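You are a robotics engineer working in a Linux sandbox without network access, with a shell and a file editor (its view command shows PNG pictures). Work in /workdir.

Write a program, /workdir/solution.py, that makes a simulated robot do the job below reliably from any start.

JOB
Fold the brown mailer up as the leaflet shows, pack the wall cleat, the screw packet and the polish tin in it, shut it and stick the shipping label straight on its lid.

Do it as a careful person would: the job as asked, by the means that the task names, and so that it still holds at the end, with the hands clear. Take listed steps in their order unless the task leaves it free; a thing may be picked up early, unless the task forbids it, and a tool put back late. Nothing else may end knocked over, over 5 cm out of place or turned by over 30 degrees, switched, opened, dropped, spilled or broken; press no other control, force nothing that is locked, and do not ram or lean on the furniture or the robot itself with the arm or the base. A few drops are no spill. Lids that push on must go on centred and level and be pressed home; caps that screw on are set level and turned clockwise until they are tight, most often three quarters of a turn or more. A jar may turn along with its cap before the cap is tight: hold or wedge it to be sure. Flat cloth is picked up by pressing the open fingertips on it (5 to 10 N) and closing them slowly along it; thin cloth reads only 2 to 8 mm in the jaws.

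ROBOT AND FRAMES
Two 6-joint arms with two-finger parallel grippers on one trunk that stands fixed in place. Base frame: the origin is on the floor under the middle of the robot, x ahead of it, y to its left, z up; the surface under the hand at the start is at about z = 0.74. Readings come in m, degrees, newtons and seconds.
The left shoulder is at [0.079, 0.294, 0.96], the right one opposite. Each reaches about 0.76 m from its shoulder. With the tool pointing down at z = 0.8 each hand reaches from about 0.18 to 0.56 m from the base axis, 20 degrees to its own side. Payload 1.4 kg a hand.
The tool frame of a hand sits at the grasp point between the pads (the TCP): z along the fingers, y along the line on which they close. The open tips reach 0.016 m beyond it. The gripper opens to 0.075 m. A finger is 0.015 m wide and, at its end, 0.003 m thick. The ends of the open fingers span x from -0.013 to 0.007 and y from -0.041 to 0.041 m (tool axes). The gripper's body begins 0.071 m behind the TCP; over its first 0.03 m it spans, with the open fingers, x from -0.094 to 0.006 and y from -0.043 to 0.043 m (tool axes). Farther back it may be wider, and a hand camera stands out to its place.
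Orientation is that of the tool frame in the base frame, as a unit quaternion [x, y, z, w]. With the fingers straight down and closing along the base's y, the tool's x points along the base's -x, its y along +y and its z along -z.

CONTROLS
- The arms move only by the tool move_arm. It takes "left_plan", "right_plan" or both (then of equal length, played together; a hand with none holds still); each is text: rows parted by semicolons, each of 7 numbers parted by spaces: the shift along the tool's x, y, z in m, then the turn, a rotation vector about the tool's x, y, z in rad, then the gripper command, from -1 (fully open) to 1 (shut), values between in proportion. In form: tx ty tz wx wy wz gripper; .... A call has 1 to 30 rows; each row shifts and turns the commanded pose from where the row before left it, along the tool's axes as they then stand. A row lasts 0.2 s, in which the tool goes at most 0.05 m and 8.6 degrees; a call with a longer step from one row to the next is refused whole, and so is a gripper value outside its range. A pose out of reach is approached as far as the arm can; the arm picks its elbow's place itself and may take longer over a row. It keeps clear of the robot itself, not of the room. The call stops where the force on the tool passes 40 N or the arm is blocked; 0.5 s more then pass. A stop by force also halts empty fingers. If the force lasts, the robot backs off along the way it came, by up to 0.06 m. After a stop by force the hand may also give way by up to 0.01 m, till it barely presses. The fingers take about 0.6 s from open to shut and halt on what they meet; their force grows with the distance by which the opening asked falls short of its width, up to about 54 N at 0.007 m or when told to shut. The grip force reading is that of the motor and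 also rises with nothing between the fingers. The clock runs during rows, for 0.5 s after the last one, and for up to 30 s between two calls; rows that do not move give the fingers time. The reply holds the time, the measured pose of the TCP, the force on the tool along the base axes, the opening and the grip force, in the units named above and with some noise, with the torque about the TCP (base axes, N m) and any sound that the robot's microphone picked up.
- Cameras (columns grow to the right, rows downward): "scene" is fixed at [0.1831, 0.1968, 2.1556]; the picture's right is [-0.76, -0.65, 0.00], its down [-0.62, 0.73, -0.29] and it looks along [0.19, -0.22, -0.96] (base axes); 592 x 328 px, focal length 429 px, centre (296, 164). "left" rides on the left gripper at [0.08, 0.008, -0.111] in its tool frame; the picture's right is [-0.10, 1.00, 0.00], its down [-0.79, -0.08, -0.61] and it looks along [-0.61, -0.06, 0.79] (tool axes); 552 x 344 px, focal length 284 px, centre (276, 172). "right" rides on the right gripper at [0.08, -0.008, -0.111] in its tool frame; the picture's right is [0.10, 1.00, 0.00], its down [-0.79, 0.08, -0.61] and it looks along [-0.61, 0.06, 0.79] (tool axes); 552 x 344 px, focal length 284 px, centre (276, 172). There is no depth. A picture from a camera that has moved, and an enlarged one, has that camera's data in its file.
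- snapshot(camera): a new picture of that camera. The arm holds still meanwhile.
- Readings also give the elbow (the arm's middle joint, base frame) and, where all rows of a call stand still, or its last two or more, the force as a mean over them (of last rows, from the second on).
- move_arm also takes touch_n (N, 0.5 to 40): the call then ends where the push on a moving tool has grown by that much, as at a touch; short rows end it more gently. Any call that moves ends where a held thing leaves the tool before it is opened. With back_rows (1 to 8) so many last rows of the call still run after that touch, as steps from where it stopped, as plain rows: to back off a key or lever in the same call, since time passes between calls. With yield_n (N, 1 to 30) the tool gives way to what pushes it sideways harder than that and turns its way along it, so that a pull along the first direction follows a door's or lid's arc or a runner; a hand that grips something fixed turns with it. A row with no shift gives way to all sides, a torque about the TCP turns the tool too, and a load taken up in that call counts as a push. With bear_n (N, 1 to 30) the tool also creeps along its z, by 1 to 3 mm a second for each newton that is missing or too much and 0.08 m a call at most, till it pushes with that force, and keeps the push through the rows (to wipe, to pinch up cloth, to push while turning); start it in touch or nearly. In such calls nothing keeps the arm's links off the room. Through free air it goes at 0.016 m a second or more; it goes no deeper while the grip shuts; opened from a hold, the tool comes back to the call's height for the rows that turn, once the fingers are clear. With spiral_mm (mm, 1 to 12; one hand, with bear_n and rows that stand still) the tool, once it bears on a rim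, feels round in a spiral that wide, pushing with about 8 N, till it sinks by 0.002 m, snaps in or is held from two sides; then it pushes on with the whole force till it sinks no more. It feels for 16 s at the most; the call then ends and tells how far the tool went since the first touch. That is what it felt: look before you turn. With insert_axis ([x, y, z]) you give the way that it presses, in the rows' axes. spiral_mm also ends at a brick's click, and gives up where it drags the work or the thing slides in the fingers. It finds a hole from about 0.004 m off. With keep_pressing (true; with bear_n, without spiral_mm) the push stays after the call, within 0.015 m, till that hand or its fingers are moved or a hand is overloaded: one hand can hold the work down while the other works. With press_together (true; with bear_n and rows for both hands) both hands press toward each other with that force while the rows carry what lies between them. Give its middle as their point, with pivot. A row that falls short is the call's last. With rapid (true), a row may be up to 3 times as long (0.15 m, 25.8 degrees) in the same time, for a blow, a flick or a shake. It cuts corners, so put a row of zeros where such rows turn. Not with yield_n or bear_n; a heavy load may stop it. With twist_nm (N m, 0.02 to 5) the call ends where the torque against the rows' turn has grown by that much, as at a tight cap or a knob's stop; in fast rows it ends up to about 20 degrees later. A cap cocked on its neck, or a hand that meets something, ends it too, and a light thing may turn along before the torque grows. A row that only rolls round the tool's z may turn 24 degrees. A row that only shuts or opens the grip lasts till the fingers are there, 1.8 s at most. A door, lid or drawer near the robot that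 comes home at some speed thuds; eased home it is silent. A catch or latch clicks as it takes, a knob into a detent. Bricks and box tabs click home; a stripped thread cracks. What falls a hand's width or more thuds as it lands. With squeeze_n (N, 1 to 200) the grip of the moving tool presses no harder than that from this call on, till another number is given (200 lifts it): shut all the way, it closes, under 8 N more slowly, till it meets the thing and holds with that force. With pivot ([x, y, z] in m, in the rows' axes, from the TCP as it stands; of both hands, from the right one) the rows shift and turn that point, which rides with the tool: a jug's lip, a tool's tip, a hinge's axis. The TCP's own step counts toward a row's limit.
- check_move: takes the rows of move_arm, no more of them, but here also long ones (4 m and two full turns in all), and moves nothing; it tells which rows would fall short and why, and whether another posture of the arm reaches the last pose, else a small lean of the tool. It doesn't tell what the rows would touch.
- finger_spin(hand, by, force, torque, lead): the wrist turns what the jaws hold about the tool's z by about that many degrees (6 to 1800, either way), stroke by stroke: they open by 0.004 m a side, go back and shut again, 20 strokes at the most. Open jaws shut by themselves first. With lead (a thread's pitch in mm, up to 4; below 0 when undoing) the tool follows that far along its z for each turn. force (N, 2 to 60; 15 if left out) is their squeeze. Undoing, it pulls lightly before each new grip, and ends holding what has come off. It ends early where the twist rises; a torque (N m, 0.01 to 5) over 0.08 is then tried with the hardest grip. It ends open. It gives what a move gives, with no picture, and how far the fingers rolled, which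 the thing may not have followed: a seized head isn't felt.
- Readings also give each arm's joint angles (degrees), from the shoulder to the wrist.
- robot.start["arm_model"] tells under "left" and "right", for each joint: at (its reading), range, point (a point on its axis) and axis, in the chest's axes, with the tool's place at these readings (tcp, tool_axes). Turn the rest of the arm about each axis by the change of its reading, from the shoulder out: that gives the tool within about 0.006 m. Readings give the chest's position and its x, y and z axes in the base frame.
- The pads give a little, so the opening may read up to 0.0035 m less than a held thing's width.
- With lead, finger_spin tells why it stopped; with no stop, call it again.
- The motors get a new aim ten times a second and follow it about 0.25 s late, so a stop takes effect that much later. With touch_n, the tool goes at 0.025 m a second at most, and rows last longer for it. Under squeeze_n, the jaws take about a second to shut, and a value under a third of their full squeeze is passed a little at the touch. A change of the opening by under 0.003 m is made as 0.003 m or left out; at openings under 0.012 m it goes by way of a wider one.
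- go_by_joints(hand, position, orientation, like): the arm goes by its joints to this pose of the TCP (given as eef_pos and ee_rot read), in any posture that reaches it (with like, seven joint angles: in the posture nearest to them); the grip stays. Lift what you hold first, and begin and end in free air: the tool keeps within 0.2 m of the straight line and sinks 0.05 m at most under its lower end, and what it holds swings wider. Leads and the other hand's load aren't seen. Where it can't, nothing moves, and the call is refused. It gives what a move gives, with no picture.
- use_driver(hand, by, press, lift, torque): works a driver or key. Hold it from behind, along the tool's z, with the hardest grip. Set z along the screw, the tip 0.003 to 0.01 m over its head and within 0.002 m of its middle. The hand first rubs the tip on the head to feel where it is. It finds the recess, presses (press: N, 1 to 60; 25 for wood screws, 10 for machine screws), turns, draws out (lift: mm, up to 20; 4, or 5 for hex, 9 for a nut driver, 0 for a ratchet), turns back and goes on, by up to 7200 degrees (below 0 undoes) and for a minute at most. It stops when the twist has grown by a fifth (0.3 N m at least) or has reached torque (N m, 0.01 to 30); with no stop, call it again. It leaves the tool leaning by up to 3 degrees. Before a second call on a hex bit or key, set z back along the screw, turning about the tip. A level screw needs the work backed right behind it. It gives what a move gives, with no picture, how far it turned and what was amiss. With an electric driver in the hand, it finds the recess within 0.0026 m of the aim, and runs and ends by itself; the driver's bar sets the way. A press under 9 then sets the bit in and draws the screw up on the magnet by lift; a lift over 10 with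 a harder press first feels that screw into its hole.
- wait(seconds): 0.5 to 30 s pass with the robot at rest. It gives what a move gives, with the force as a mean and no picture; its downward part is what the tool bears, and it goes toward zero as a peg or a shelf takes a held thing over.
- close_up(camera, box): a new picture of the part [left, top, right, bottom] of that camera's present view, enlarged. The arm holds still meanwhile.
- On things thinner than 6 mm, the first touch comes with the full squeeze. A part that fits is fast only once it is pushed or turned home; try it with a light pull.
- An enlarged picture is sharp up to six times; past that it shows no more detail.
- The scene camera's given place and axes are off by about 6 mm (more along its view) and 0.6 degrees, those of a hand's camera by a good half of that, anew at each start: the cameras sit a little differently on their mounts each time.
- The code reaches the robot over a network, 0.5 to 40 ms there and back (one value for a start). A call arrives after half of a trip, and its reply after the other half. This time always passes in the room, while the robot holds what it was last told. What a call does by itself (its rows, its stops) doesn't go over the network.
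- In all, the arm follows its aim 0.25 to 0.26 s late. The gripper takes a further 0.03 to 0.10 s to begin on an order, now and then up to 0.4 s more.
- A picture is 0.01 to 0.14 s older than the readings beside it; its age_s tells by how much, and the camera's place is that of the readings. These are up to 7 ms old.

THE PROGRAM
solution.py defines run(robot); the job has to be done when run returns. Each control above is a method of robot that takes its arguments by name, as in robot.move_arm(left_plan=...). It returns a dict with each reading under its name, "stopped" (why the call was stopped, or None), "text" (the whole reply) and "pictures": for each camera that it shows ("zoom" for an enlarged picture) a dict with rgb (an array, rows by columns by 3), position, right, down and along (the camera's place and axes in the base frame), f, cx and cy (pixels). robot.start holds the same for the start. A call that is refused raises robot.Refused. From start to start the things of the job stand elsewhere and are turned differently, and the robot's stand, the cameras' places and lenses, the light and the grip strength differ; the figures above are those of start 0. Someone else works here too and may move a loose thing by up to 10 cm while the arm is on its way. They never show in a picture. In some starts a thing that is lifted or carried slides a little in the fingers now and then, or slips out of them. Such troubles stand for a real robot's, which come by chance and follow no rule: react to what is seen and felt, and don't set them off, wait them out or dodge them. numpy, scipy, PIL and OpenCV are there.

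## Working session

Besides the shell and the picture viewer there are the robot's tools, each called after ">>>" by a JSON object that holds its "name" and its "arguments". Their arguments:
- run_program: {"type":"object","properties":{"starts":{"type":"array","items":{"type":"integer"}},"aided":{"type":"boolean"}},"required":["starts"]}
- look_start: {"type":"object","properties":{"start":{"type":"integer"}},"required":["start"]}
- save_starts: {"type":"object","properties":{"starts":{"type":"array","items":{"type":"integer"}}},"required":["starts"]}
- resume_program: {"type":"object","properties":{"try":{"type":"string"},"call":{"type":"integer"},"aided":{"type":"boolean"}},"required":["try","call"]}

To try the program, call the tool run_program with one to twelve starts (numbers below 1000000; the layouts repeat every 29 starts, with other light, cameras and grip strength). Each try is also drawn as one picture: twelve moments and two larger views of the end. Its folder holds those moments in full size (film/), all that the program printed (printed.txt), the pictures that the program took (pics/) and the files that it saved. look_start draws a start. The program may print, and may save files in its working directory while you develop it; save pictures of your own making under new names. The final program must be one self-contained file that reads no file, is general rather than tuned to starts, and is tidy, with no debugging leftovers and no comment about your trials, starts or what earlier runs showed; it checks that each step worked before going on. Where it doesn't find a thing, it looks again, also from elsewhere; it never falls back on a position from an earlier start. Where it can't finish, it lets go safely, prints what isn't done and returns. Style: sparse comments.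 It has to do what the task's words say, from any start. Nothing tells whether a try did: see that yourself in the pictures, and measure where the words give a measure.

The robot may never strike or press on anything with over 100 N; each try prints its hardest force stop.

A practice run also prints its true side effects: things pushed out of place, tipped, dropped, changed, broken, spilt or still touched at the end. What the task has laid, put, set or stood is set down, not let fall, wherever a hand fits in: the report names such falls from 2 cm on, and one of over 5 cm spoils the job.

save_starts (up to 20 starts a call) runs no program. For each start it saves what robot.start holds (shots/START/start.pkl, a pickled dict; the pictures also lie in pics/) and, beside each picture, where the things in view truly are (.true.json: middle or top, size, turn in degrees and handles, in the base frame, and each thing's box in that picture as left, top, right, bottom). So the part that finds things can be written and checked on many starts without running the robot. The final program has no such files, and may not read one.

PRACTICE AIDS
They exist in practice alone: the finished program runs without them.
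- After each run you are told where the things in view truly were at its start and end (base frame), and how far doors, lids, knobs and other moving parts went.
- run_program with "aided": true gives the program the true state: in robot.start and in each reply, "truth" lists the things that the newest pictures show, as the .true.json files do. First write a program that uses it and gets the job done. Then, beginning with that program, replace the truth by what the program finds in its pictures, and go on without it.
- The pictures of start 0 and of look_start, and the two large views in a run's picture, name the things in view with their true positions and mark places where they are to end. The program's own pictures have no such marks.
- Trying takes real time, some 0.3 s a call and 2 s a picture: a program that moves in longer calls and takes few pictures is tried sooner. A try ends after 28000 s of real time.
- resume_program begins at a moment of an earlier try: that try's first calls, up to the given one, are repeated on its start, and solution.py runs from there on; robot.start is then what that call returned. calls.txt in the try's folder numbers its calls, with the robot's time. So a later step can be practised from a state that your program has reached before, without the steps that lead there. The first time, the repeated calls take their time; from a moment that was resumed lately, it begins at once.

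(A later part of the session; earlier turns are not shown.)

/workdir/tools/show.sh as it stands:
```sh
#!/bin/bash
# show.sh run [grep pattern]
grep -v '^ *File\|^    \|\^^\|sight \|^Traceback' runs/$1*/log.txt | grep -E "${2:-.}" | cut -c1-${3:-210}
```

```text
truly, at the start (base frame, m): brown mailer middle [0.441, -0.206, 0.741], turned -98.0 degrees; wall cleat middle [0.414, 0.129, 0.748], turned 72.0 degrees; brown mailer inside top [0.445, -0.207, 0.743], turned -98.0 degrees; screw packet middle [0.63, -0.005, 0.748], turned -118.0 degrees; polish tin middle [0.658, 0.185, 0.748], turned -47.0 degrees; shipping label middle [0.451, -0.588, 0.815], turned -101.0 degrees; brown mailer right front ear middle [0.325, -0.321, 0.741], turned to -0.0 degrees (shut 90.0, open 0.0); brown mailer right inner wall middle [0.411, -0.417, 0.741], turned to 0.0 degrees (shut 90.0, open 0.0); brown mailer right wall top middle [0.416, -0.381, 0.741], turned to 0.0 degrees (shut 90.0, open 0.0); label feeder middle [0.483, -0.594, 0.777], turned -101.0 degrees; brown mailer right outer wall middle [0.421, -0.343, 0.741], turned to 0.0 degrees (shut 90.0, open 0.0); fence lock lever middle [0.69, 0.36, 0.935], turned to -0.0 degrees (shut 0.0, open 75.0); brown mailer front wall middle [0.342, -0.192, 0.741], turned to 0.0 degrees (shut 90.0, open 0.0); brown mailer right back ear middle [0.52, -0.349, 0.741], turned to 0.0 degrees (shut 90.0, open 0.0)
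truly, at the end (base frame, m): brown mailer middle [0.363, -0.129, 0.742], turned -90.0 degrees; wall cleat middle [0.381, 0.202, 0.748], turned 89.0 degrees; brown mailer inside top [0.367, -0.129, 0.743], turned -90.0 degrees; screw packet middle [0.53, 0.122, 0.748], turned -90.0 degrees; polish tin middle [0.493, 0.191, 0.748], turned -48.0 degrees; shipping label middle [0.451, -0.588, 0.815], turned -101.0 degrees; brown mailer right front ear middle [0.282, -0.252, 0.776], turned to -40.6 degrees (shut 90.0, open 0.0); brown mailer right wall top middle [0.364, -0.305, 0.742], turned to 0.4 degrees (shut 90.0, open 0.0); brown mailer right inner wall middle [0.364, -0.342, 0.742], turned to -0.0 degrees (shut 90.0, open 0.0); brown mailer right outer wall middle [0.363, -0.267, 0.742], turned to 0.3 degrees (shut 90.0, open 0.0); brown mailer right back ear middle [0.436, -0.228, 0.785], turned to 90.5 degrees (shut 90.0, open 0.0); brown mailer front wall middle [0.3, -0.129, 0.776], turned to 95.1 degrees (shut 90.0, open 0.0); brown mailer right lid wing middle [0.534, -0.246, 0.825], turned to 0.0 degrees (shut 90.0, open 0.0); brown mailer back wall middle [0.455, -0.128, 0.763], turned to 39.1 degrees (shut 90.0, open 0.0); brown mailer left inner wall middle [0.362, 0.084, 0.742], turned to -0.1 degrees (shut 90.0, open 0.0); brown mailer lid middle [0.532, -0.128, 0.824], turned to -1.2 degrees (shut 90.0, open 0.0)
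truly, parts that move: brown mailer right front ear turns from 90 (shut) to 0 (open) degrees: -0 at the start, -72.7 to 0.8 on the way, -40.6 at the end; brown mailer right inner wall turns from 90 (shut) to 0 (open) degrees: 0 at the start, -0.1 to 0 on the way, -0 at the end; brown mailer right wall top turns from 90 (shut) to 0 (open) degrees: 0 at the start, 0 to 0.7 on the way, 0.4 at the end; brown mailer right outer wall turns from 90 (shut) to 0 (open) degrees: 0 at the start, 0 to 0.6 on the way, 0.3 at the end; fence lock lever turns from 0 (shut) to 75 (open) degrees: -0 at the start, -0 to -0 on the way, -0 at the end; brown mailer front wall turns from 90 (shut) to 0 (open) degrees: 0 at the start, -0.7 to 159.4 on the way, 95.1 at the end; brown mailer right back ear turns from 90 (shut) to 0 (open) degrees: 0 at the start, 0 to 172 on the way, 90.5 at the end; brown mailer left front ear turns from 90 (shut) to 0 (open) degrees: -0 at the start, -72.7 to 0.3 on the way, -40.5 at the end
FAILED fold_front 555 Trouble('the left front ear does not get folded')

start 7: the program ran to its end; ended at 508 s after 272 calls; force stops 2, the hardest at 45 N; side effects: none; picture: runs/090_start7/film.png
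truly, at the start (base frame, m): brown mailer middle [0.376, -0.009, 0.741], turned -108.0 degrees; wall cleat middle [0.611, 0.212, 0.748], turned 127.0 degrees; brown mailer inside top [0.38, -0.01, 0.743], turned -108.0 degrees; screw packet middle [0.474, 0.35, 0.748], turned 19.0 degrees; polish tin middle [0.328, 0.372, 0.748], turned 16.0 degrees; shipping label middle [0.447, -0.383, 0.815], turned -107.0 degrees; brown mailer right outer wall middle [0.333, -0.14, 0.741], turned to 0.0 degrees (shut 90.0, open 0.0); brown mailer right front ear middle [0.242, -0.101, 0.741], turned to -0.0 degrees (shut 90.0, open 0.0); brown mailer right wall top middle [0.321, -0.176, 0.741], turned to 0.0 degrees (shut 90.0, open 0.0); brown mailer front wall middle [0.281, 0.022, 0.741], turned to 0.0 degrees (shut 90.0, open 0.0); brown mailer right inner wall middle [0.31, -0.212, 0.741], turned to 0.0 degrees (shut 90.0, open 0.0); brown mailer right back ear middle [0.43, -0.163, 0.741], turned to 0.0 degrees (shut 90.0, open 0.0); brown mailer back wall middle [0.471, -0.04, 0.741], turned to -0.0 degrees (shut 90.0, open 0.0); brown mailer left front ear middle [0.323, 0.145, 0.741], turned to -0.0 degrees (shut 90.0, open 0.0); brown mailer left inner wall middle [0.443, 0.193, 0.741], turned to 0.0 degrees (shut 90.0, open 0.0); brown mailer left wall top middle [0.431, 0.158, 0.741], turned to 0.0 degrees (shut 90.0, open 0.0)
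truly, at the end (base frame, m): brown mailer middle [0.389, -0.016, 0.742], turned -92.0 degrees; wall cleat middle [0.351, 0.306, 0.748], turned 91.0 degrees; brown mailer inside top [0.393, -0.016, 0.743], turned -92.0 degrees; screw packet middle [0.474, 0.35, 0.748], turned 19.0 degrees; polish tin middle [0.328, 0.372, 0.748], turned 16.0 degrees; shipping label middle [0.447, -0.383, 0.815], turned -107.0 degrees; brown mailer right front ear middle [0.305, -0.141, 0.774], turned to -23.3 degrees (shut 90.0, open 0.0); brown mailer right inner wall middle [0.383, -0.229, 0.742], turned to -0.0 degrees (shut 90.0, open 0.0); brown mailer right wall top middle [0.384, -0.192, 0.742], turned to 0.1 degrees (shut 90.0, open 0.0); brown mailer left front ear middle [0.314, 0.114, 0.774], turned to -21.3 degrees (shut 90.0, open 0.0); brown mailer left inner wall middle [0.395, 0.197, 0.742], turned to -0.0 degrees (shut 90.0, open 0.0); label feeder middle [0.479, -0.392, 0.777], turned -107.0 degrees; brown mailer left wall top middle [0.394, 0.16, 0.742], turned to 0.2 degrees (shut 90.0, open 0.0); brown mailer right outer wall middle [0.385, -0.154, 0.742], turned to 0.0 degrees (shut 90.0, open 0.0); brown mailer left outer wall middle [0.393, 0.122, 0.742], turned to 0.1 degrees (shut 90.0, open 0.0); brown mailer right back ear middle [0.461, -0.118, 0.785], turned to 90.8 degrees (shut 90.0, open 0.0)
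truly, parts that move: brown mailer right outer wall turns from 90 (shut) to 0 (open) degrees: 0 at the start, 0 to 4 on the way, 0 at the end; brown mailer right front ear turns from 90 (shut) to 0 (open) degrees: -0 at the start, -55.5 to 0.2 on the way, -23.3 at the end; brown mailer right wall top turns from 90 (shut) to 0 (open) degrees: 0 at the start, 0 to 0.2 on the way, 0.1 at the end; brown mailer front wall turns from 90 (shut) to 0 (open) degrees: 0 at the start, 0 to 154.1 on the way, 85.4 at the end; brown mailer right inner wall turns from 90 (shut) to 0 (open) degrees: 0 at the start, 0 to 0 on the way, -0 at the end; brown mailer right back ear turns from 90 (shut) to 0 (open) degrees: 0 at the start, 0 to 172 on the way, 90.8 at the end; brown mailer back wall turns from 90 (shut) to 0 (open) degrees: -0 at the start, -0 to 92 on the way, 36.2 at the end; brown mailer left front ear turns from 90 (shut) to 0 (open) degrees: -0 at the start, -55.5 to 0.3 on the way, -21.3 at the end
FAILED fold_front 269 Trouble('the left front ear does not get folded')

start 11: the program ran to its end; ended at 367 s after 217 calls; force stops 2, the hardest at 40 N; side effects: kit mailer left dust is still touched; kit mailer left back ear is still touched; picture: runs/090_start11/film.png
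truly, at the start (base frame, m): brown mailer middle [0.49, -0.072, 0.741], turned 62.0 degrees; wall cleat middle [0.38, 0.352, 0.748], turned 88.0 degrees; brown mailer inside top [0.486, -0.071, 0.743], turned 62.0 degrees; screw packet middle [0.516, 0.238, 0.748], turned -106.0 degrees; polish tin middle [0.411, 0.249, 0.748], turned 123.0 degrees; shipping label middle [0.428, -0.39, 0.815], turned -64.0 degrees; label feeder middle [0.458, -0.375, 0.777], turned -64.0 degrees; brown mailer left inner wall middle [0.391, -0.261, 0.741], turned to 0.0 degrees (shut 90.0, open 0.0); brown mailer left wall top middle [0.408, -0.228, 0.741], turned to 0.0 degrees (shut 90.0, open 0.0); brown mailer left outer wall middle [0.426, -0.195, 0.741], turned to 0.0 degrees (shut 90.0, open 0.0); fence lock lever middle [0.64, 0.51, 0.935], turned to -0.0 degrees (shut 0.0, open 75.0); brown mailer left back ear middle [0.342, -0.141, 0.741], turned to 0.0 degrees (shut 90.0, open 0.0); brown mailer left front ear middle [0.517, -0.233, 0.741], turned to -0.0 degrees (shut 90.0, open 0.0); brown mailer left lid wing middle [0.259, -0.084, 0.741], turned to 0.0 degrees (shut 90.0, open 0.0); brown mailer right lid wing middle [0.368, 0.125, 0.741], turned to 0.0 degrees (shut 90.0, open 0.0)
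truly, at the end (base frame, m): wall cleat middle [0.38, 0.352, 0.748], turned 88.0 degrees; screw packet middle [0.568, 0.351, 0.748], turned -90.0 degrees; polish tin middle [0.49, 0.342, 0.748], turned -132.0 degrees; shipping label middle [0.428, -0.39, 0.815], turned -64.0 degrees; label feeder middle [0.458, -0.375, 0.777], turned -64.0 degrees; fence lock lever middle [0.64, 0.51, 0.935], turned to -0.0 degrees (shut 0.0, open 75.0)
truly, parts that move: brown mailer left inner wall turns from 90 (shut) to 0 (open) degrees: 0 at the start, 0 to 0.2 on the way, 0.2 at the end; brown mailer left wall top turns from 90 (shut) to 0 (open) degrees: 0 at the start, 0 to 0.2 on the way, 0.2 at the end; brown mailer left outer wall turns from 90 (shut) to 0 (open) degrees: 0 at the start, -1.3 to 0 on the way, -1.3 at the end; fence lock lever turns from 0 (shut) to 75 (open) degrees: -0 at the start, -0 to -0 on the way, -0 at the end; brown mailer left back ear turns from 90 (shut) to 0 (open) degrees: 0 at the start, 0 to 0.1 on the way, 0 at the end; brown mailer left front ear turns from 90 (shut) to 0 (open) degrees: -0 at the start, -0 to 0.9 on the way, 0.5 at the end; brown mailer left lid wing turns from 90 (shut) to 0 (open) degrees: 0 at the start, 0 to 0.3 on the way, 0.1 at the end; brown mailer right lid wing turns from 90 (shut) to 0 (open) degrees: 0 at the start, 0 to 0.2 on the way, 0 at the end
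FAILED lay_out 214 Trouble('the mailer does not look as it should')

start 13: the program ran to its end; ended at 961 s after 550 calls; force stops 0; side effects: none; picture: runs/090_start13/film.png
truly, at the start (base frame, m): brown mailer middle [0.372, -0.091, 0.741], turned -102.0 degrees; wall cleat middle [0.335, 0.272, 0.748], turned -50.0 degrees; brown mailer inside top [0.376, -0.092, 0.743], turned -102.0 degrees; screw packet middle [0.613, 0.127, 0.748], turned 154.0 degrees; polish tin middle [0.507, 0.255, 0.748], turned -177.0 degrees; shipping label middle [0.498, -0.425, 0.815], turned -74.0 degrees; brown mailer left front ear middle [0.304, 0.057, 0.741], turned to -0.0 degrees (shut 90.0, open 0.0); brown mailer front wall middle [0.275, -0.069, 0.741], turned to 0.0 degrees (shut 90.0, open 0.0); brown mailer left wall top middle [0.41, 0.081, 0.741], turned to 0.0 degrees (shut 90.0, open 0.0); brown mailer right front ear middle [0.248, -0.196, 0.741], turned to -0.0 degrees (shut 90.0, open 0.0); brown mailer left inner wall middle [0.418, 0.117, 0.741], turned to 0.0 degrees (shut 90.0, open 0.0); brown mailer left outer wall middle [0.402, 0.044, 0.741], turned to 0.0 degrees (shut 90.0, open 0.0); brown mailer right outer wall middle [0.343, -0.225, 0.741], turned to 0.0 degrees (shut 90.0, open 0.0); brown mailer right wall top middle [0.334, -0.262, 0.741], turned to 0.0 degrees (shut 90.0, open 0.0); brown mailer back wall middle [0.47, -0.112, 0.741], turned to -0.0 degrees (shut 90.0, open 0.0); brown mailer right back ear middle [0.441, -0.238, 0.741], turned to 0.0 degrees (shut 90.0, open 0.0)
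truly, at the end (base frame, m): brown mailer middle [0.367, 0.001, 0.741], turned -86.0 degrees; shipping label middle [0.371, -0.021, 0.81], turned -85.0 degrees; brown mailer left wall top middle [0.36, 0.101, 0.811], turned to 80.4 degrees (shut 90.0, open 0.0); brown mailer right wall top middle [0.373, -0.099, 0.811], turned to 81.2 degrees (shut 90.0, open 0.0); brown mailer left front ear middle [0.323, 0.099, 0.775], turned to 89.6 degrees (shut 90.0, open 0.0); brown mailer right front ear middle [0.337, -0.101, 0.775], turned to 89.6 degrees (shut 90.0, open 0.0); brown mailer left outer wall middle [0.359, 0.105, 0.776], turned to 89.7 degrees (shut 90.0, open 0.0); brown mailer left inner wall middle [0.36, 0.098, 0.778], turned to 98.9 degrees (shut 90.0, open 0.0); brown mailer left lid wing middle [0.361, 0.092, 0.782], turned to 92.6 degrees (shut 90.0, open 0.0); brown mailer right outer wall middle [0.374, -0.102, 0.776], turned to 89.7 degrees (shut 90.0, open 0.0); brown mailer right inner wall middle [0.373, -0.095, 0.778], turned to 98.1 degrees (shut 90.0, open 0.0); brown mailer right lid wing middle [0.373, -0.089, 0.782], turned to 92.8 degrees (shut 90.0, open 0.0); label feeder middle [0.53, -0.416, 0.777], turned -74.0 degrees; brown mailer lid middle [0.367, 0.001, 0.808], turned to 91.0 degrees (shut 90.0, open 0.0); brown mailer front wall middle [0.301, -0.003, 0.776], turned to 89.4 degrees (shut 90.0, open 0.0); brown mailer tuck flap middle [0.304, -0.003, 0.775], turned to 88.7 degrees (shut 90.0, open 0.0)
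truly, parts that move: brown mailer left front ear turns from 90 (shut) to 0 (open) degrees: -0 at the start, -28.3 to 172 on the way, 89.6 at the end; brown mailer front wall turns from 90 (shut) to 0 (open) degrees: 0 at the start, 0 to 147.2 on the way, 89.4 at the end; brown mailer left wall top turns from 90 (shut) to 0 (open) degrees: 0 at the start, -0.1 to 95 on the way, 80.4 at the end; brown mailer right front ear turns from 90 (shut) to 0 (open) degrees: -0 at the start, -28.3 to 172 on the way, 89.6 at the end; brown mailer left inner wall turns from 90 (shut) to 0 (open) degrees: 0 at the start, -0.1 to 104.8 on the way, 98.9 at the end; brown mailer left outer wall turns from 90 (shut) to 0 (open) degrees: 0 at the start, 0 to 90.4 on the way, 89.7 at the end; brown mailer right outer wall turns from 90 (shut) to 0 (open) degrees: 0 at the start, 0 to 90.4 on the way, 89.7 at the end; brown mailer right wall top turns from 90 (shut) to 0 (open) degrees: 0 at the start, 0 to 98.2 on the way, 81.2 at the end
DONE 550

start 15: the program ran to its end; ended at 195 s after 136 calls; force stops 0; side effects: none; picture: runs/090_start15/film.png
truly, at the start (base frame, m): brown mailer middle [0.439, -0.01, 0.741], turned 156.0 degrees; wall cleat middle [0.308, 0.269, 0.748], turned -11.0 degrees; brown mailer inside top [0.437, -0.014, 0.743], turned 156.0 degrees; screw packet middle [0.612, 0.212, 0.748], turned 112.0 degrees; polish tin middle [0.477, 0.208, 0.748], turned -41.0 degrees; shipping label middle [0.397, -0.412, 0.815], turned -88.0 degrees; brown mailer right front ear middle [0.362, 0.133, 0.741], turned to -0.0 degrees (shut 90.0, open 0.0); brown mailer right outer wall middle [0.313, 0.047, 0.741], turned to -0.0 degrees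 (shut 90.0, open 0.0); brown mailer right wall top middle [0.279, 0.063, 0.741], turned to -0.0 degrees (shut 90.0, open 0.0); brown mailer right inner wall middle [0.245, 0.078, 0.741], turned to -0.0 degrees (shut 90.0, open 0.0); brown mailer right back ear middle [0.28, -0.046, 0.741], turned to 0.0 degrees (shut 90.0, open 0.0); brown mailer front wall middle [0.48, 0.081, 0.741], turned to 0.0 degrees (shut 90.0, open 0.0); brown mailer right lid wing middle [0.249, -0.143, 0.741], turned to 0.0 degrees (shut 90.0, open 0.0); brown mailer back wall middle [0.397, -0.101, 0.741], turned to -0.0 degrees (shut 90.0, open 0.0); brown mailer lid middle [0.357, -0.191, 0.741], turned to -0.0 degrees (shut 90.0, open 0.0); brown mailer tuck flap middle [0.317, -0.277, 0.741], turned to -0.0 degrees (shut 90.0, open 0.0)
truly, at the end (base frame, m): brown mailer middle [0.387, 0.044, 0.742], turned -122.0 degrees; wall cleat middle [0.336, 0.304, 0.748], turned -90.0 degrees; brown mailer inside top [0.39, 0.042, 0.743], turned -122.0 degrees; screw packet middle [0.523, 0.298, 0.748], turned 89.0 degrees; polish tin middle [0.44, 0.304, 0.748], turned 64.0 degrees; shipping label middle [0.397, -0.412, 0.815], turned -88.0 degrees; label feeder middle [0.43, -0.411, 0.777], turned -88.0 degrees; brown mailer left front ear middle [0.372, 0.206, 0.742], turned to 0.1 degrees (shut 90.0, open 0.0); brown mailer right inner wall middle [0.274, -0.137, 0.742], turned to 0.0 degrees (shut 90.0, open 0.0); brown mailer right wall top middle [0.293, -0.105, 0.742], turned to 0.0 degrees (shut 90.0, open 0.0); brown mailer front wall middle [0.303, 0.097, 0.742], turned to 0.0 degrees (shut 90.0, open 0.0); brown mailer right back ear middle [0.402, -0.118, 0.742], turned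 to 0.2 degrees (shut 90.0, open 0.0); brown mailer left wall top middle [0.481, 0.193, 0.742], turned to 0.1 degrees (shut 90.0, open 0.0); brown mailer left outer wall middle [0.461, 0.161, 0.742], turned to 0.0 degrees (shut 90.0, open 0.0); brown mailer right outer wall middle [0.314, -0.073, 0.742], turned to -0.0 degrees (shut 90.0, open 0.0); brown mailer left inner wall middle [0.501, 0.224, 0.742], turned to -0.0 degrees (shut 90.0, open 0.0)
truly, parts that move: brown mailer right front ear turns from 90 (shut) to 0 (open) degrees: -0 at the start, -0 to -0 on the way, -0 at the end; brown mailer right outer wall turns from 90 (shut) to 0 (open) degrees: -0 at the start, -0 to -0 on the way, -0 at the end; brown mailer right wall top turns from 90 (shut) to 0 (open) degrees: -0 at the start, -0 to -0 on the way, 0 at the end; brown mailer right inner wall turns from 90 (shut) to 0 (open) degrees: -0 at the start, -0 to -0 on the way, 0 at the end; brown mailer right back ear turns from 90 (shut) to 0 (open) degrees: 0 at the start, -0.1 to 0.2 on the way, 0.2 at the end; brown mailer front wall turns from 90 (shut) to 0 (open) degrees: 0 at the start, 0 to 0.1 on the way, 0 at the end; brown mailer right lid wing turns from 90 (shut) to 0 (open) degrees: 0 at the start, 0 to 0.2 on the way, 0 at the end; brown mailer back wall turns from 90 (shut) to 0 (open) degrees: -0 at the start, -0 to -0 on the way, -0 at the end
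FAILED lay_out 133 Trouble('the mailer does not look as it should')

start 16: the program ran to its end; ended at 850 s after 463 calls; force stops 0; side effects: none; picture: runs/090_start16/film.png
truly, at the start (base frame, m): brown mailer middle [0.359, -0.008, 0.741], turned -86.0 degrees; wall cleat middle [0.361, 0.336, 0.748], turned 73.0 degrees; brown mailer inside top [0.363, -0.008, 0.743], turned -86.0 degrees; screw packet middle [0.631, 0.23, 0.748], turned -30.0 degrees; polish tin middle [0.496, 0.379, 0.748], turned -11.0 degrees; shipping label middle [0.49, -0.328, 0.815], turned -81.0 degrees; brown mailer left inner wall middle [0.345, 0.204, 0.741], turned to 0.0 degrees (shut 90.0, open 0.0); brown mailer left wall top middle [0.347, 0.167, 0.741], turned to 0.0 degrees (shut 90.0, open 0.0); brown mailer left outer wall middle [0.35, 0.129, 0.741], turned to 0.0 degrees (shut 90.0, open 0.0); brown mailer left front ear middle [0.252, 0.114, 0.741], turned to -0.0 degrees (shut 90.0, open 0.0); brown mailer left back ear middle [0.449, 0.128, 0.741], turned to 0.0 degrees (shut 90.0, open 0.0); brown mailer right inner wall middle [0.373, -0.221, 0.741], turned to 0.0 degrees (shut 90.0, open 0.0); label feeder middle [0.522, -0.323, 0.777], turned -81.0 degrees; brown mailer left lid wing middle [0.55, 0.123, 0.741], turned to 0.0 degrees (shut 90.0, open 0.0); brown mailer front wall middle [0.26, -0.015, 0.741], turned to 0.0 degrees (shut 90.0, open 0.0); brown mailer right wall top middle [0.371, -0.184, 0.741], turned to 0.0 degrees (shut 90.0, open 0.0)
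truly, at the end (base frame, m): brown mailer middle [0.37, 0.026, 0.741], turned -87.0 degrees; shipping label middle [0.37, 0.007, 0.81], turned -86.0 degrees; brown mailer left wall top middle [0.365, 0.126, 0.811], turned to 81.0 degrees (shut 90.0, open 0.0); brown mailer left front ear middle [0.328, 0.124, 0.775], turned to 89.6 degrees (shut 90.0, open 0.0); brown mailer left outer wall middle [0.364, 0.13, 0.776], turned to 89.7 degrees (shut 90.0, open 0.0); brown mailer left inner wall middle [0.365, 0.122, 0.778], turned to 98.3 degrees (shut 90.0, open 0.0); brown mailer left lid wing middle [0.365, 0.117, 0.782], turned to 92.4 degrees (shut 90.0, open 0.0); brown mailer right wall top middle [0.375, -0.074, 0.811], turned to 81.5 degrees (shut 90.0, open 0.0); label feeder middle [0.522, -0.323, 0.777], turned -81.0 degrees; brown mailer right outer wall middle [0.375, -0.077, 0.776], turned to 89.7 degrees (shut 90.0, open 0.0); brown mailer right inner wall middle [0.375, -0.07, 0.778], turned to 97.9 degrees (shut 90.0, open 0.0); brown mailer right lid wing middle [0.375, -0.065, 0.782], turned to 92.4 degrees (shut 90.0, open 0.0); brown mailer lid middle [0.37, 0.026, 0.808], turned to 90.9 degrees (shut 90.0, open 0.0); brown mailer front wall middle [0.304, 0.023, 0.776], turned to 89.4 degrees (shut 90.0, open 0.0); brown mailer tuck flap middle [0.307, 0.023, 0.775], turned to 88.8 degrees (shut 90.0, open 0.0); brown mailer back wall middle [0.435, 0.029, 0.776], turned to 91.0 degrees (shut 90.0, open 0.0)
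truly, parts that move: brown mailer left inner wall turns from 90 (shut) to 0 (open) degrees: 0 at the start, 0 to 109.8 on the way, 98.3 at the end; brown mailer left wall top turns from 90 (shut) to 0 (open) degrees: 0 at the start, -0.1 to 98.8 on the way, 81 at the end; brown mailer left outer wall turns from 90 (shut) to 0 (open) degrees: 0 at the start, 0 to 90.4 on the way, 89.7 at the end; brown mailer left front ear turns from 90 (shut) to 0 (open) degrees: -0 at the start, -38.7 to 172 on the way, 89.6 at the end; brown mailer left back ear turns from 90 (shut) to 0 (open) degrees: 0 at the start, 0 to 172 on the way, 89.6 at the end; brown mailer right inner wall turns from 90 (shut) to 0 (open) degrees: 0 at the start, -0.1 to 106.6 on the way, 97.9 at the end; brown mailer left lid wing turns from 90 (shut) to 0 (open) degrees: 0 at the start, 0 to 172 on the way, 92.4 at the end; brown mailer front wall turns from 90 (shut) to 0 (open) degrees: 0 at the start, 0 to 149.7 on the way, 89.4 at the end
DONE 463

start 18: the program ran to its end; ended at 421 s after 237 calls; force stops 2, the hardest at 53 N; side effects: none; picture: runs/090_start18/film.png
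truly, at the start (base frame, m): brown mailer middle [0.325, -0.031, 0.741], turned -113.0 degrees; wall cleat middle [0.264, 0.273, 0.748], turned 13.0 degrees; brown mailer inside top [0.328, -0.032, 0.743], turned -113.0 degrees; screw packet middle [0.582, 0.302, 0.748], turned -171.0 degrees; polish tin middle [0.461, 0.323, 0.748], turned 50.0 degrees; shipping label middle [0.4, -0.392, 0.815], turned -70.0 degrees; brown mailer right outer wall middle [0.27, -0.158, 0.741], turned to 0.0 degrees (shut 90.0, open 0.0); brown mailer right back ear middle [0.364, -0.189, 0.741], turned to 0.0 degrees (shut 90.0, open 0.0); brown mailer back wall middle [0.417, -0.071, 0.741], turned to -0.0 degrees (shut 90.0, open 0.0); brown mailer right wall top middle [0.255, -0.192, 0.741], turned to 0.0 degrees (shut 90.0, open 0.0); brown mailer right front ear middle [0.183, -0.111, 0.741], turned to -0.0 degrees (shut 90.0, open 0.0); brown mailer right inner wall middle [0.24, -0.227, 0.741], turned to 0.0 degrees (shut 90.0, open 0.0); brown mailer front wall middle [0.233, 0.009, 0.741], turned to 0.0 degrees (shut 90.0, open 0.0); brown mailer right lid wing middle [0.461, -0.218, 0.741], turned to 0.0 degrees (shut 90.0, open 0.0); brown mailer lid middle [0.507, -0.109, 0.741], turned to -0.0 degrees (shut 90.0, open 0.0); brown mailer left outer wall middle [0.379, 0.096, 0.741], turned to 0.0 degrees (shut 90.0, open 0.0)
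truly, at the end (base frame, m): brown mailer middle [0.373, -0.011, 0.741], turned -91.0 degrees; wall cleat middle [0.298, 0.35, 0.748], turned 90.0 degrees; brown mailer inside top [0.377, -0.011, 0.743], turned -91.0 degrees; screw packet middle [0.582, 0.302, 0.748], turned -171.0 degrees; polish tin middle [0.461, 0.323, 0.748], turned 50.0 degrees; shipping label middle [0.4, -0.392, 0.815], turned -70.0 degrees; label feeder middle [0.431, -0.381, 0.777], turned -70.0 degrees; brown mailer right inner wall middle [0.368, -0.224, 0.742], turned to -0.0 degrees (shut 90.0, open 0.0); brown mailer right front ear middle [0.282, -0.131, 0.773], turned to -40.9 degrees (shut 90.0, open 0.0); brown mailer left inner wall middle [0.378, 0.202, 0.742], turned to 0.0 degrees (shut 90.0, open 0.0); brown mailer left front ear middle [0.293, 0.116, 0.773], turned to -29.8 degrees (shut 90.0, open 0.0); brown mailer right wall top middle [0.369, -0.187, 0.742], turned to 0.2 degrees (shut 90.0, open 0.0); brown mailer left wall top middle [0.377, 0.165, 0.742], turned to 0.0 degrees (shut 90.0, open 0.0); brown mailer right outer wall middle [0.37, -0.149, 0.742], turned to 0.1 degrees (shut 90.0, open 0.0); brown mailer left outer wall middle [0.377, 0.127, 0.742], turned to 0.0 degrees (shut 90.0, open 0.0); brown mailer right back ear middle [0.441, -0.112, 0.786], turned to 90.8 degrees (shut 90.0, open 0.0)
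truly, parts that move: brown mailer right outer wall turns from 90 (shut) to 0 (open) degrees: 0 at the start, 0 to 3.2 on the way, 0.1 at the end; brown mailer right back ear turns from 90 (shut) to 0 (open) degrees: 0 at the start, 0 to 172 on the way, 90.8 at the end; brown mailer back wall turns from 90 (shut) to 0 (open) degrees: -0 at the start, -0 to 92 on the way, 42.2 at the end; brown mailer right wall top turns from 90 (shut) to 0 (open) degrees: 0 at the start, 0 to 0.2 on the way, 0.2 at the end; brown mailer right front ear turns from 90 (shut) to 0 (open) degrees: -0 at the start, -73.5 to 0.3 on the way, -40.9 at the end; brown mailer right inner wall turns from 90 (shut) to 0 (open) degrees: 0 at the start, 0 to 0 on the way, -0 at the end; brown mailer front wall turns from 90 (shut) to 0 (open) degrees: 0 at the start, 0 to 159.7 on the way, 85.3 at the end; brown mailer right lid wing turns from 90 (shut) to 0 (open) degrees: 0 at the start, 0 to 0.1 on the way, 0.1 at the end
FAILED fold_front 234 Trouble('the left front ear does not get folded')

start 19: the program ran to its end; ended at 444 s after 246 calls; force stops 3, the hardest at 47 N; side effects: none; picture: runs/090_start19/film.png
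truly, at the start (base frame, m): brown mailer middle [0.347, 0.007, 0.741], turned -119.0 degrees; wall cleat middle [0.266, 0.359, 0.748], turned -53.0 degrees; brown mailer inside top [0.35, 0.005, 0.743], turned -119.0 degrees; screw packet middle [0.591, 0.237, 0.748], turned 155.0 degrees; polish tin middle [0.472, 0.348, 0.748], turned -30.0 degrees; shipping label middle [0.394, -0.358, 0.815], turned -76.0 degrees; brown mailer right outer wall middle [0.28, -0.114, 0.741], turned to 0.0 degrees (shut 90.0, open 0.0); brown mailer right back ear middle [0.37, -0.154, 0.741], turned to 0.0 degrees (shut 90.0, open 0.0); brown mailer right wall top middle [0.261, -0.147, 0.741], turned to 0.0 degrees (shut 90.0, open 0.0); brown mailer back wall middle [0.434, -0.042, 0.741], turned to -0.0 degrees (shut 90.0, open 0.0); brown mailer right inner wall middle [0.243, -0.179, 0.741], turned to 0.0 degrees (shut 90.0, open 0.0); brown mailer right front ear middle [0.197, -0.058, 0.741], turned to -0.0 degrees (shut 90.0, open 0.0); brown mailer front wall middle [0.259, 0.055, 0.741], turned to 0.0 degrees (shut 90.0, open 0.0); brown mailer right lid wing middle [0.464, -0.193, 0.741], turned to 0.0 degrees (shut 90.0, open 0.0); brown mailer lid middle [0.52, -0.089, 0.741], turned to -0.0 degrees (shut 90.0, open 0.0); brown mailer left outer wall middle [0.414, 0.128, 0.741], turned to 0.0 degrees (shut 90.0, open 0.0)
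truly, at the end (base frame, m): brown mailer middle [0.374, -0.012, 0.742], turned -89.0 degrees; wall cleat middle [0.295, 0.404, 0.748], turned -90.0 degrees; brown mailer inside top [0.378, -0.012, 0.743], turned -89.0 degrees; screw packet middle [0.591, 0.237, 0.748], turned 155.0 degrees; polish tin middle [0.472, 0.348, 0.748], turned -30.0 degrees; shipping label middle [0.394, -0.358, 0.815], turned -76.0 degrees; label feeder middle [0.426, -0.35, 0.777], turned -76.0 degrees; brown mailer right inner wall middle [0.377, -0.226, 0.742], turned to -0.0 degrees (shut 90.0, open 0.0); brown mailer right front ear middle [0.29, -0.139, 0.772], turned to -32.2 degrees (shut 90.0, open 0.0); brown mailer left inner wall middle [0.372, 0.201, 0.742], turned to -0.0 degrees (shut 90.0, open 0.0); brown mailer left front ear middle [0.288, 0.112, 0.772], turned to -27.8 degrees (shut 90.0, open 0.0); brown mailer right wall top middle [0.377, -0.188, 0.742], turned to 0.1 degrees (shut 90.0, open 0.0); brown mailer left wall top middle [0.372, 0.163, 0.742], turned to -0.0 degrees (shut 90.0, open 0.0); brown mailer right outer wall middle [0.376, -0.15, 0.742], turned to 0.0 degrees (shut 90.0, open 0.0); brown mailer left outer wall middle [0.373, 0.126, 0.742], turned to 0.1 degrees (shut 90.0, open 0.0); brown mailer right back ear middle [0.449, -0.111, 0.785], turned to 90.8 degrees (shut 90.0, open 0.0)
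truly, parts that move: brown mailer right outer wall turns from 90 (shut) to 0 (open) degrees: 0 at the start, 0 to 3.8 on the way, 0 at the end; brown mailer right back ear turns from 90 (shut) to 0 (open) degrees: 0 at the start, 0 to 172 on the way, 90.8 at the end; brown mailer right wall top turns from 90 (shut) to 0 (open) degrees: 0 at the start, 0 to 0.2 on the way, 0.1 at the end; brown mailer back wall turns from 90 (shut) to 0 (open) degrees: -0 at the start, -0 to 92 on the way, 37.8 at the end; brown mailer right inner wall turns from 90 (shut) to 0 (open) degrees: 0 at the start, 0 to 0 on the way, -0 at the end; brown mailer right front ear turns from 90 (shut) to 0 (open) degrees: -0 at the start, -64.6 to 0.2 on the way, -32.2 at the end; brown mailer front wall turns from 90 (shut) to 0 (open) degrees: 0 at the start, 0 to 156.9 on the way, 81 at the end; brown mailer right lid wing turns from 90 (shut) to 0 (open) degrees: 0 at the start, 0 to 0.1 on the way, 0.1 at the end
FAILED fold_front 243 Trouble('the left front ear does not get folded')

start 21: the program ran to its end; ended at 622 s after 348 calls; force stops 0; side effects: none; picture: runs/090_start21/film.png
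truly, at the start (base frame, m): brown mailer middle [0.38, -0.075, 0.741], turned -105.0 degrees; wall cleat middle [0.368, 0.291, 0.748], turned -76.0 degrees; brown mailer inside top [0.384, -0.076, 0.743], turned -105.0 degrees; screw packet middle [0.583, 0.116, 0.748], turned -13.0 degrees; polish tin middle [0.547, 0.244, 0.748], turned -89.0 degrees; shipping label middle [0.382, -0.481, 0.815], turned -90.0 degrees; brown mailer right front ear middle [0.251, -0.174, 0.741], turned to -0.0 degrees (shut 90.0, open 0.0); brown mailer front wall middle [0.284, -0.049, 0.741], turned to 0.0 degrees (shut 90.0, open 0.0); brown mailer right outer wall middle [0.344, -0.208, 0.741], turned to 0.0 degrees (shut 90.0, open 0.0); brown mailer right wall top middle [0.334, -0.245, 0.741], turned to 0.0 degrees (shut 90.0, open 0.0); brown mailer right inner wall middle [0.325, -0.281, 0.741], turned to 0.0 degrees (shut 90.0, open 0.0); brown mailer right back ear middle [0.442, -0.226, 0.741], turned to 0.0 degrees (shut 90.0, open 0.0); brown mailer back wall middle [0.477, -0.101, 0.741], turned to -0.0 degrees (shut 90.0, open 0.0); brown mailer left front ear middle [0.318, 0.076, 0.741], turned to -0.0 degrees (shut 90.0, open 0.0); brown mailer left outer wall middle [0.416, 0.058, 0.741], turned to 0.0 degrees (shut 90.0, open 0.0); brown mailer left wall top middle [0.426, 0.095, 0.741], turned to 0.0 degrees (shut 90.0, open 0.0)
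truly, at the end (base frame, m): brown mailer middle [0.384, -0.042, 0.741], turned -90.0 degrees; wall cleat middle [0.332, 0.306, 0.748], turned -90.0 degrees; brown mailer inside top [0.388, -0.042, 0.743], turned -90.0 degrees; screw packet middle [0.523, 0.294, 0.748], turned 90.0 degrees; polish tin middle [0.446, 0.304, 0.748], turned -60.0 degrees; shipping label middle [0.382, -0.481, 0.815], turned -90.0 degrees; brown mailer right front ear middle [0.296, -0.164, 0.773], turned to -37.8 degrees (shut 90.0, open 0.0); brown mailer right inner wall middle [0.382, -0.255, 0.742], turned to -0.0 degrees (shut 90.0, open 0.0); brown mailer right wall top middle [0.382, -0.218, 0.742], turned to 0.0 degrees (shut 90.0, open 0.0); brown mailer right outer wall middle [0.383, -0.18, 0.742], turned to 0.1 degrees (shut 90.0, open 0.0); label feeder middle [0.415, -0.481, 0.777], turned -90.0 degrees; brown mailer left inner wall middle [0.385, 0.171, 0.742], turned to -0.1 degrees (shut 90.0, open 0.0); brown mailer left front ear middle [0.301, 0.084, 0.773], turned to -29.8 degrees (shut 90.0, open 0.0); brown mailer right back ear middle [0.457, -0.142, 0.785], turned to 90.4 degrees (shut 90.0, open 0.0); brown mailer left wall top middle [0.385, 0.134, 0.742], turned to -0.0 degrees (shut 90.0, open 0.0); brown mailer front wall middle [0.315, -0.041, 0.776], turned to 84.8 degrees (shut 90.0, open 0.0)
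truly, parts that move: brown mailer right front ear turns from 90 (shut) to 0 (open) degrees: -0 at the start, -69.5 to 0.1 on the way, -37.8 at the end; brown mailer front wall turns from 90 (shut) to 0 (open) degrees: 0 at the start, 0 to 158.4 on the way, 84.8 at the end; brown mailer right outer wall turns from 90 (shut) to 0 (open) degrees: 0 at the start, 0 to 4.2 on the way, 0.1 at the end; brown mailer right wall top turns from 90 (shut) to 0 (open) degrees: 0 at the start, 0 to 0.1 on the way, 0 at the end; brown mailer right inner wall turns from 90 (shut) to 0 (open) degrees: 0 at the start, 0 to 0 on the way, -0 at the end; brown mailer right back ear turns from 90 (shut) to 0 (open) degrees: 0 at the start, 0 to 172 on the way, 90.4 at the end; brown mailer back wall turns from 90 (shut) to 0 (open) degrees: -0 at the start, -0 to 92.1 on the way, 37.2 at the end; brown mailer left front ear turns from 90 (shut) to 0 (open) degrees: -0 at the start, -69.5 to 0.3 on the way, -29.8 at the end
FAILED fold_front 345 Trouble('the left front ear does not get folded')
```

```bash
cd /workdir; for s in 4 14 7 18 21 13 16 17; do echo "== $s"; sed -n '/^CK 3/,/^CK 5/p' runs/090_start$s/log.txt | grep -E 'swept|seen|behind|Looking' | head -7 | cut -c1-170; done
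```

```text
== 4
[207] seen [364.9  11.9] -87.2 0.70 | (364 12 -87 0) Lbe=89
[222] seen [371.9   7.6] -86.4 0.74 front=28 back=39 | (371 8 -86 0) Lbe=90
[228]   swept r [ 31.6 -11.7  35.2] [-14.5  -0.5  21.9] w34.1 
[232] seen [371.9   7.3] -86.3 0.71 front=84 | (371 7 -86 0) Lbe=90 Lfe=-33 Rfe=-33
Looking again, as stopped in row 11 (right hand): the force on the tool passed its limit at 47 N (the readings are from after the stop); the commanded pose is now the mea
[238] seen [372.    6.2] -86.0 0.69 | (371 6 -86 0) Lbe=90 Lfe=-33 Rfe=-33
[243]   behind l [ 152.3 -100.7   39. ] [-0.1 -0.4  2.6] w19.9 
== 14
[215] seen [379.   -2.3] -92.8 0.65 | (379 -2 -93 0) Rbe=91
[231] seen [388.   -6.3] -92.5 0.78 front=28 back=38 | (388 -5 -93 0) Rbe=91
[237]   swept r [ 33.2 -11.3  33.7] [-18.2  -0.2  27.6] w34.2 
[241] seen [387.8  -6.1] -92.4 0.73 front=82 | (388 -5 -92 0) Lfe=-40 Rbe=91 Rfe=-40
Looking again, as stopped in row 11 (right hand): the force on the tool passed its limit at 47 N (the readings are from after the stop); the commanded pose is now the mea
[247] seen [386.4  -8.5] -91.6 0.71 | (386 -8 -92 0) Lfe=-40 Rbe=91 Rfe=-40
Looking again, as stopped in row 11 (right hand): the force on the tool passed its limit at 53 N (the readings are from after the stop); the commanded pose is now the mea
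== 7
[174]   swept r [33.8 -9.7 29.6] [-2.4 -1.1  2.8] w33.8 
[178] seen [385.3  -4.7] -84.9 0.64 front=4 | (385 -5 -85 0) Lbe=89
[190] seen [383.1   0.4] -87.9 0.55 | (383 0 -88 0) Lbe=89
[206] seen [390.2  -3.2] -87.2 0.81 front=28 back=40 | (391 -3 -87 0) Lbe=90
[212]   swept r [ 30.8 -10.5  36.3] [-13.1   0.4  20.3] w33.8 
[216] seen [390.2  -3.3] -87.1 0.75 front=87 | (391 -3 -87 0) Lbe=90 Lfe=-29 Rfe=-29
Looking again, as stopped in row 11 (right hand): the force on the tool passed its limit at 44 N (the readings are from after the stop); the commanded pose is now the mea
== 18
[182] seen [376.4  -2.9] -87.2 0.96 front=27 back=46 | (375 -1 -87 0) Lbe=89
[188]   swept r [ 33.  -12.5  32.7] [-18.6  -1.1  29.1] w33.8 
[192] seen [376.6  -2.8] -87.0 0.88 front=87 | (375 -1 -87 0) Lbe=89 Lfe=-41 Rfe=-41
Looking again, as stopped in row 11 (right hand): the force on the tool passed its limit at 53 N (the readings are from after the stop); the commanded pose is now the mea
[198] seen [376.4  -5.6] -86.9 0.69 | (375 -4 -87 0) Lbe=89 Lfe=-41 Rfe=-41
Looking again, as stopped in row 11 (right hand): the force on the tool passed its limit at 49 N (the readings are from after the stop); the commanded pose is now the mea
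[204] seen [376.  -8.] -86.8 0.64 | (374 -6 -87 0) Lbe=89 Lfe=-41 Rfe=-41
== 21
[253]   swept r [ 35.7 -11.1  29.6] [-1.9 -1.4  1. ] w34.1 
[257] seen [384.  -18.1] -86.8 0.80 front=-1 | (383 -16 -87 0) Rbe=91
[273] seen [396.8 -24.1] -85.9 0.90 front=27 back=42 | (396 -22 -86 0) Rbe=91
[279]   swept r [ 32.4 -12.3  33.9] [-16.7  -0.5  24.7] w33.8 
[283] seen [396.7 -23.7] -85.8 0.89 front=79 | (396 -21 -86 0) Lfe=-39 Rbe=91 Rfe=-39
[289]   behind l [150.9 -99.9  39.3] [0.3 0.4 2.6] w20.0 
Looking again, as the left hand has not got the front ear flat on its wall
== 13
[219]   swept r [ 37.2 -12.7  31.7] [-15.2  -0.5  24.9] w37.5 
[223] seen [373.5 -24.8] -84.1 0.61 front=87 | (372 -23 -84 0) Lbe=88 Lfe=-13 Rbe=91 Rfe=-13
[229]   behind l [153.3 -99.6  40. ] [ 0.3 -0.1  2.4] w19.9 
[238] seen [375.9 -28.2] -88.2 0.60 | (375 -26 -88 0) Lfe=90 Rbe=91 Rfe=-13
[244]   behind r [ 150.7 -100.6   37.9] [-0.1  0.2  1.8] w19.9 
[253] seen [378.5 -27.1] -87.7 0.54 | (376 -25 -88 0) Lfe=90 Rbe=91 Rfe=90
[261] seen [376.9 -27.6] -86.0 0.76 back=88 | (376 -26 -86 0) back=88 front=87 Lbe=88 Rbe=91 Rfe=90
== 16
[169]   swept r [ 37.  -13.2  32.3] [-15.1  -1.5  22.3] w34.7 
[173] seen [384.2  16.2] -85.0 0.80 front=86 | (384 16 -85 0) Lbe=89 Lfe=-18 Rfe=-18
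[178]   behind l [ 153.5 -101.3   38. ] [-1.1 -1.7  1.6] w20.0 
[187] seen [385.8  15.1] -86.5 0.72 | (385 15 -86 0) Lbe=89 Lfe=91 Rfe=-18
[192]   behind r [ 152.3 -102.3   39.7] [ 0.2 -0.2  1.6] w20.0 
[201] seen [387.4  17.3] -84.7 0.62 | (388 17 -84 0) Lbe=89 Lfe=91 Rfe=90
[210] seen [381.3  16.5] -83.6 0.70 back=87 | (382 16 -83 0) back=87 front=85 Lbe=89 Rbe=92 Rfe=90
== 17
Looking again, as stopped in row 29 (right hand): the force on the tool passed its limit at 43 N (the readings are from after the stop); the commanded pose is now the mea
[246] seen [ 391.6 -122.6] -83.9 0.66 front=0 | (391 -122 -84 0) back=43 front=83 Rbe=91 Rfe=-6
[260] seen [ 388.1 -121.5] -86.2 0.62 | (387 -121 -86 0) back=43 front=73 Rbe=91 Rfe=-6
[274] seen [ 386.5 -121.1] -86.7 0.57 | (385 -121 -87 0) back=43 front=73 Rbe=91 Rfe=-6
Looking again, as stopped in row 5 (right hand): the force on the tool passed its limit at 40 N (the readings are from after the stop); the commanded pose is now the meas
[313] seen [ 399.1 -124.5] -82.0 0.53 front=19 | (398 -124 -82 0) back=42 front=83 Rbe=91 Rfe=-6
[326] seen [ 396.3 -128.8] -84.2 0.48 | (394 -128 -85 0) back=42 front=81 Rbe=91 Rfe=-6
```

```bash
cd /workdir && for s in 5 11 15; do echo "== $s"; tools/show.sh 090_start$s/ 'seen|shove|end|Looking|STOP|tight' 230 2>/dev/null | tail -14; grep -E 'seen|shove|  end|Looking|STOP|tight' runs/090_start$s/log.txt | tail -12 | cut -c1-230; done
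```

```text
== 5
[40] seen [539.  -94.8] 79.6 0.88 | (538 -93 80 0) 
[53] seen [539.  -94.7] 79.6 0.89 | (538 -93 80 0) 
[74] seen [539.1 -94.8] 79.6 0.89 | (538 -93 80 0) 
[95] seen [539.1 -94.8] 79.6 0.88 | (538 -93 80 0) 
[103] shove 24 36 [-1.2  0.  -1.3] [1.1 1.5 8.4] 39 [ 1.7 -1.2 -2.1] [1.1 0.7 0.5] [-2.6 -2.4 10.8] 39 [ 1.5  1.3 -0.2]
[105]   end [ -1.2 -10.9   1. ] [-1.5  2.8  2.5] [-3.8  5.3 -0.5] [-3.4 -7.4  7.1] [410.7  51.2] -148.5
[114] seen [429.6 -87.4] 119.1 0.64 | (428 -86 119 0) 
[122] shove 24 39 [-1.3  0.3 -0.8] [0.  1.2 6.6] 39 [ 1.7 -2.3  0. ] [-1.9 -0.9 -0.4] [ 4.9  0.8 11.2] 15 [ 0.   0.9 -2.8]
[124]   end [-2.5  1.8 -2.5] [6.7 2.5 8.1] [17.8 -0.5 -0.3] [ 5.5 -3.8 10.6] [428.1 -78.4] -13.4
[133] seen [ 125.3 -189.9] 89.7 0.12 | (14 -223 32 147) 
== 11
Looking again, as stopped in row 16 (left hand): the force on the tool passed its limit at 40 N (the readings are from after the stop); the commanded pose is now the measured one
[149] seen [ 346.1 -148.4] 11.7 0.62 | (344 -146 12 0) 
[160] shove 24 30 [-0.3 -0.9 -0.2] [-3.7  3.6  8.6] 39 [-0.4 -1.9 -0. ] [ 0.3 -0.  -0.9] [0.2 0.1 6.5] 27 [2.7 1.6 0. ]
  [161] STOPPED stopped in row 19 (left hand): the force on the tool passed its limit at 40 N (the readings are from after the stop); the commanded pose is now the measured one
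Looking again, as stopped in row 19 (left hand): the force on the tool passed its limit at 40 N (the readings are from after the stop); the commanded pose is now the measured one
[176] seen [ 409.6 -118.4] 11.1 0.80 | (408 -116 11 0) 
[183] shove 19 19 [-0.7  2.1 -0.5] [-2.1  1.7  7.7] 39 [0. 0. 0.] [-0.8 -0.3 -0.2] [ 0.9  0.3 11.3] 27 [ 1.5  1.2 -1.7]
[185]   end [ 2.1  6.2 -2.3] [3.1 6.4 9.3] [-5.5  0.8 -2.5] [ 4.6 -1.7  2.9] [352.   0.] -90.0
[194] seen [ 248.  -171.5] -5.7 0.50 | (246 -169 -6 0) 
[203] shove 25 32 [-0.5 -2.3 -0. ] [-4.  4. 10.] 39 [-0.3 -2.8  0.4] [-1.3 -1.  -1.4] [ 1.1 -0.1  6.5] 15 [ 1.3  1.4 -1.1]
[205]   end [-5.1 -5.6 -1.6] [-6.3  8.4  6.4] [ 3.1  1.1 -0.8] [ 6.1 -0.7  4.1] [414.6 -37.4] -73.1
[214] seen [626.9 449.2] -0.08 0.04 | (-204 -238 -169 159) 
== 15
[40] seen [439.7  -9.6] 155.3 0.77 | (439 -10 156 0) 
[55] seen [439.7  -9.6] 155.3 0.74 | (439 -10 156 0) 
[65] tight travel left 14.5
[74] seen [439.7  -9.6] 155.3 0.76 | (439 -10 156 0) 
[95] seen [439.7  -9.6] 155.3 0.75 | (439 -10 156 0) 
[114] seen [439.7  -9.6] 155.3 0.75 | (439 -10 156 0) 
[122] shove 22 22 [-0.7  0.1 -0.9] [ 1.5  0.3 11.3] 39 [ 0.4 -1.6  0.5] [-0.5 -1.1  0.2] [-2.2 -2.8 11.6] 15 [ 0.4  1.6 -0.9]
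[124]   end [-0.9  3.2 -1.1] [ 1.3 -3.   3.2] [7.9 8.1 0.1] [-2.5 -3.4  4.1] [352. -15.] -90.0
[133] seen [499.6  28.9] 120.2 0.05 | (387 44 -122 0) 
```

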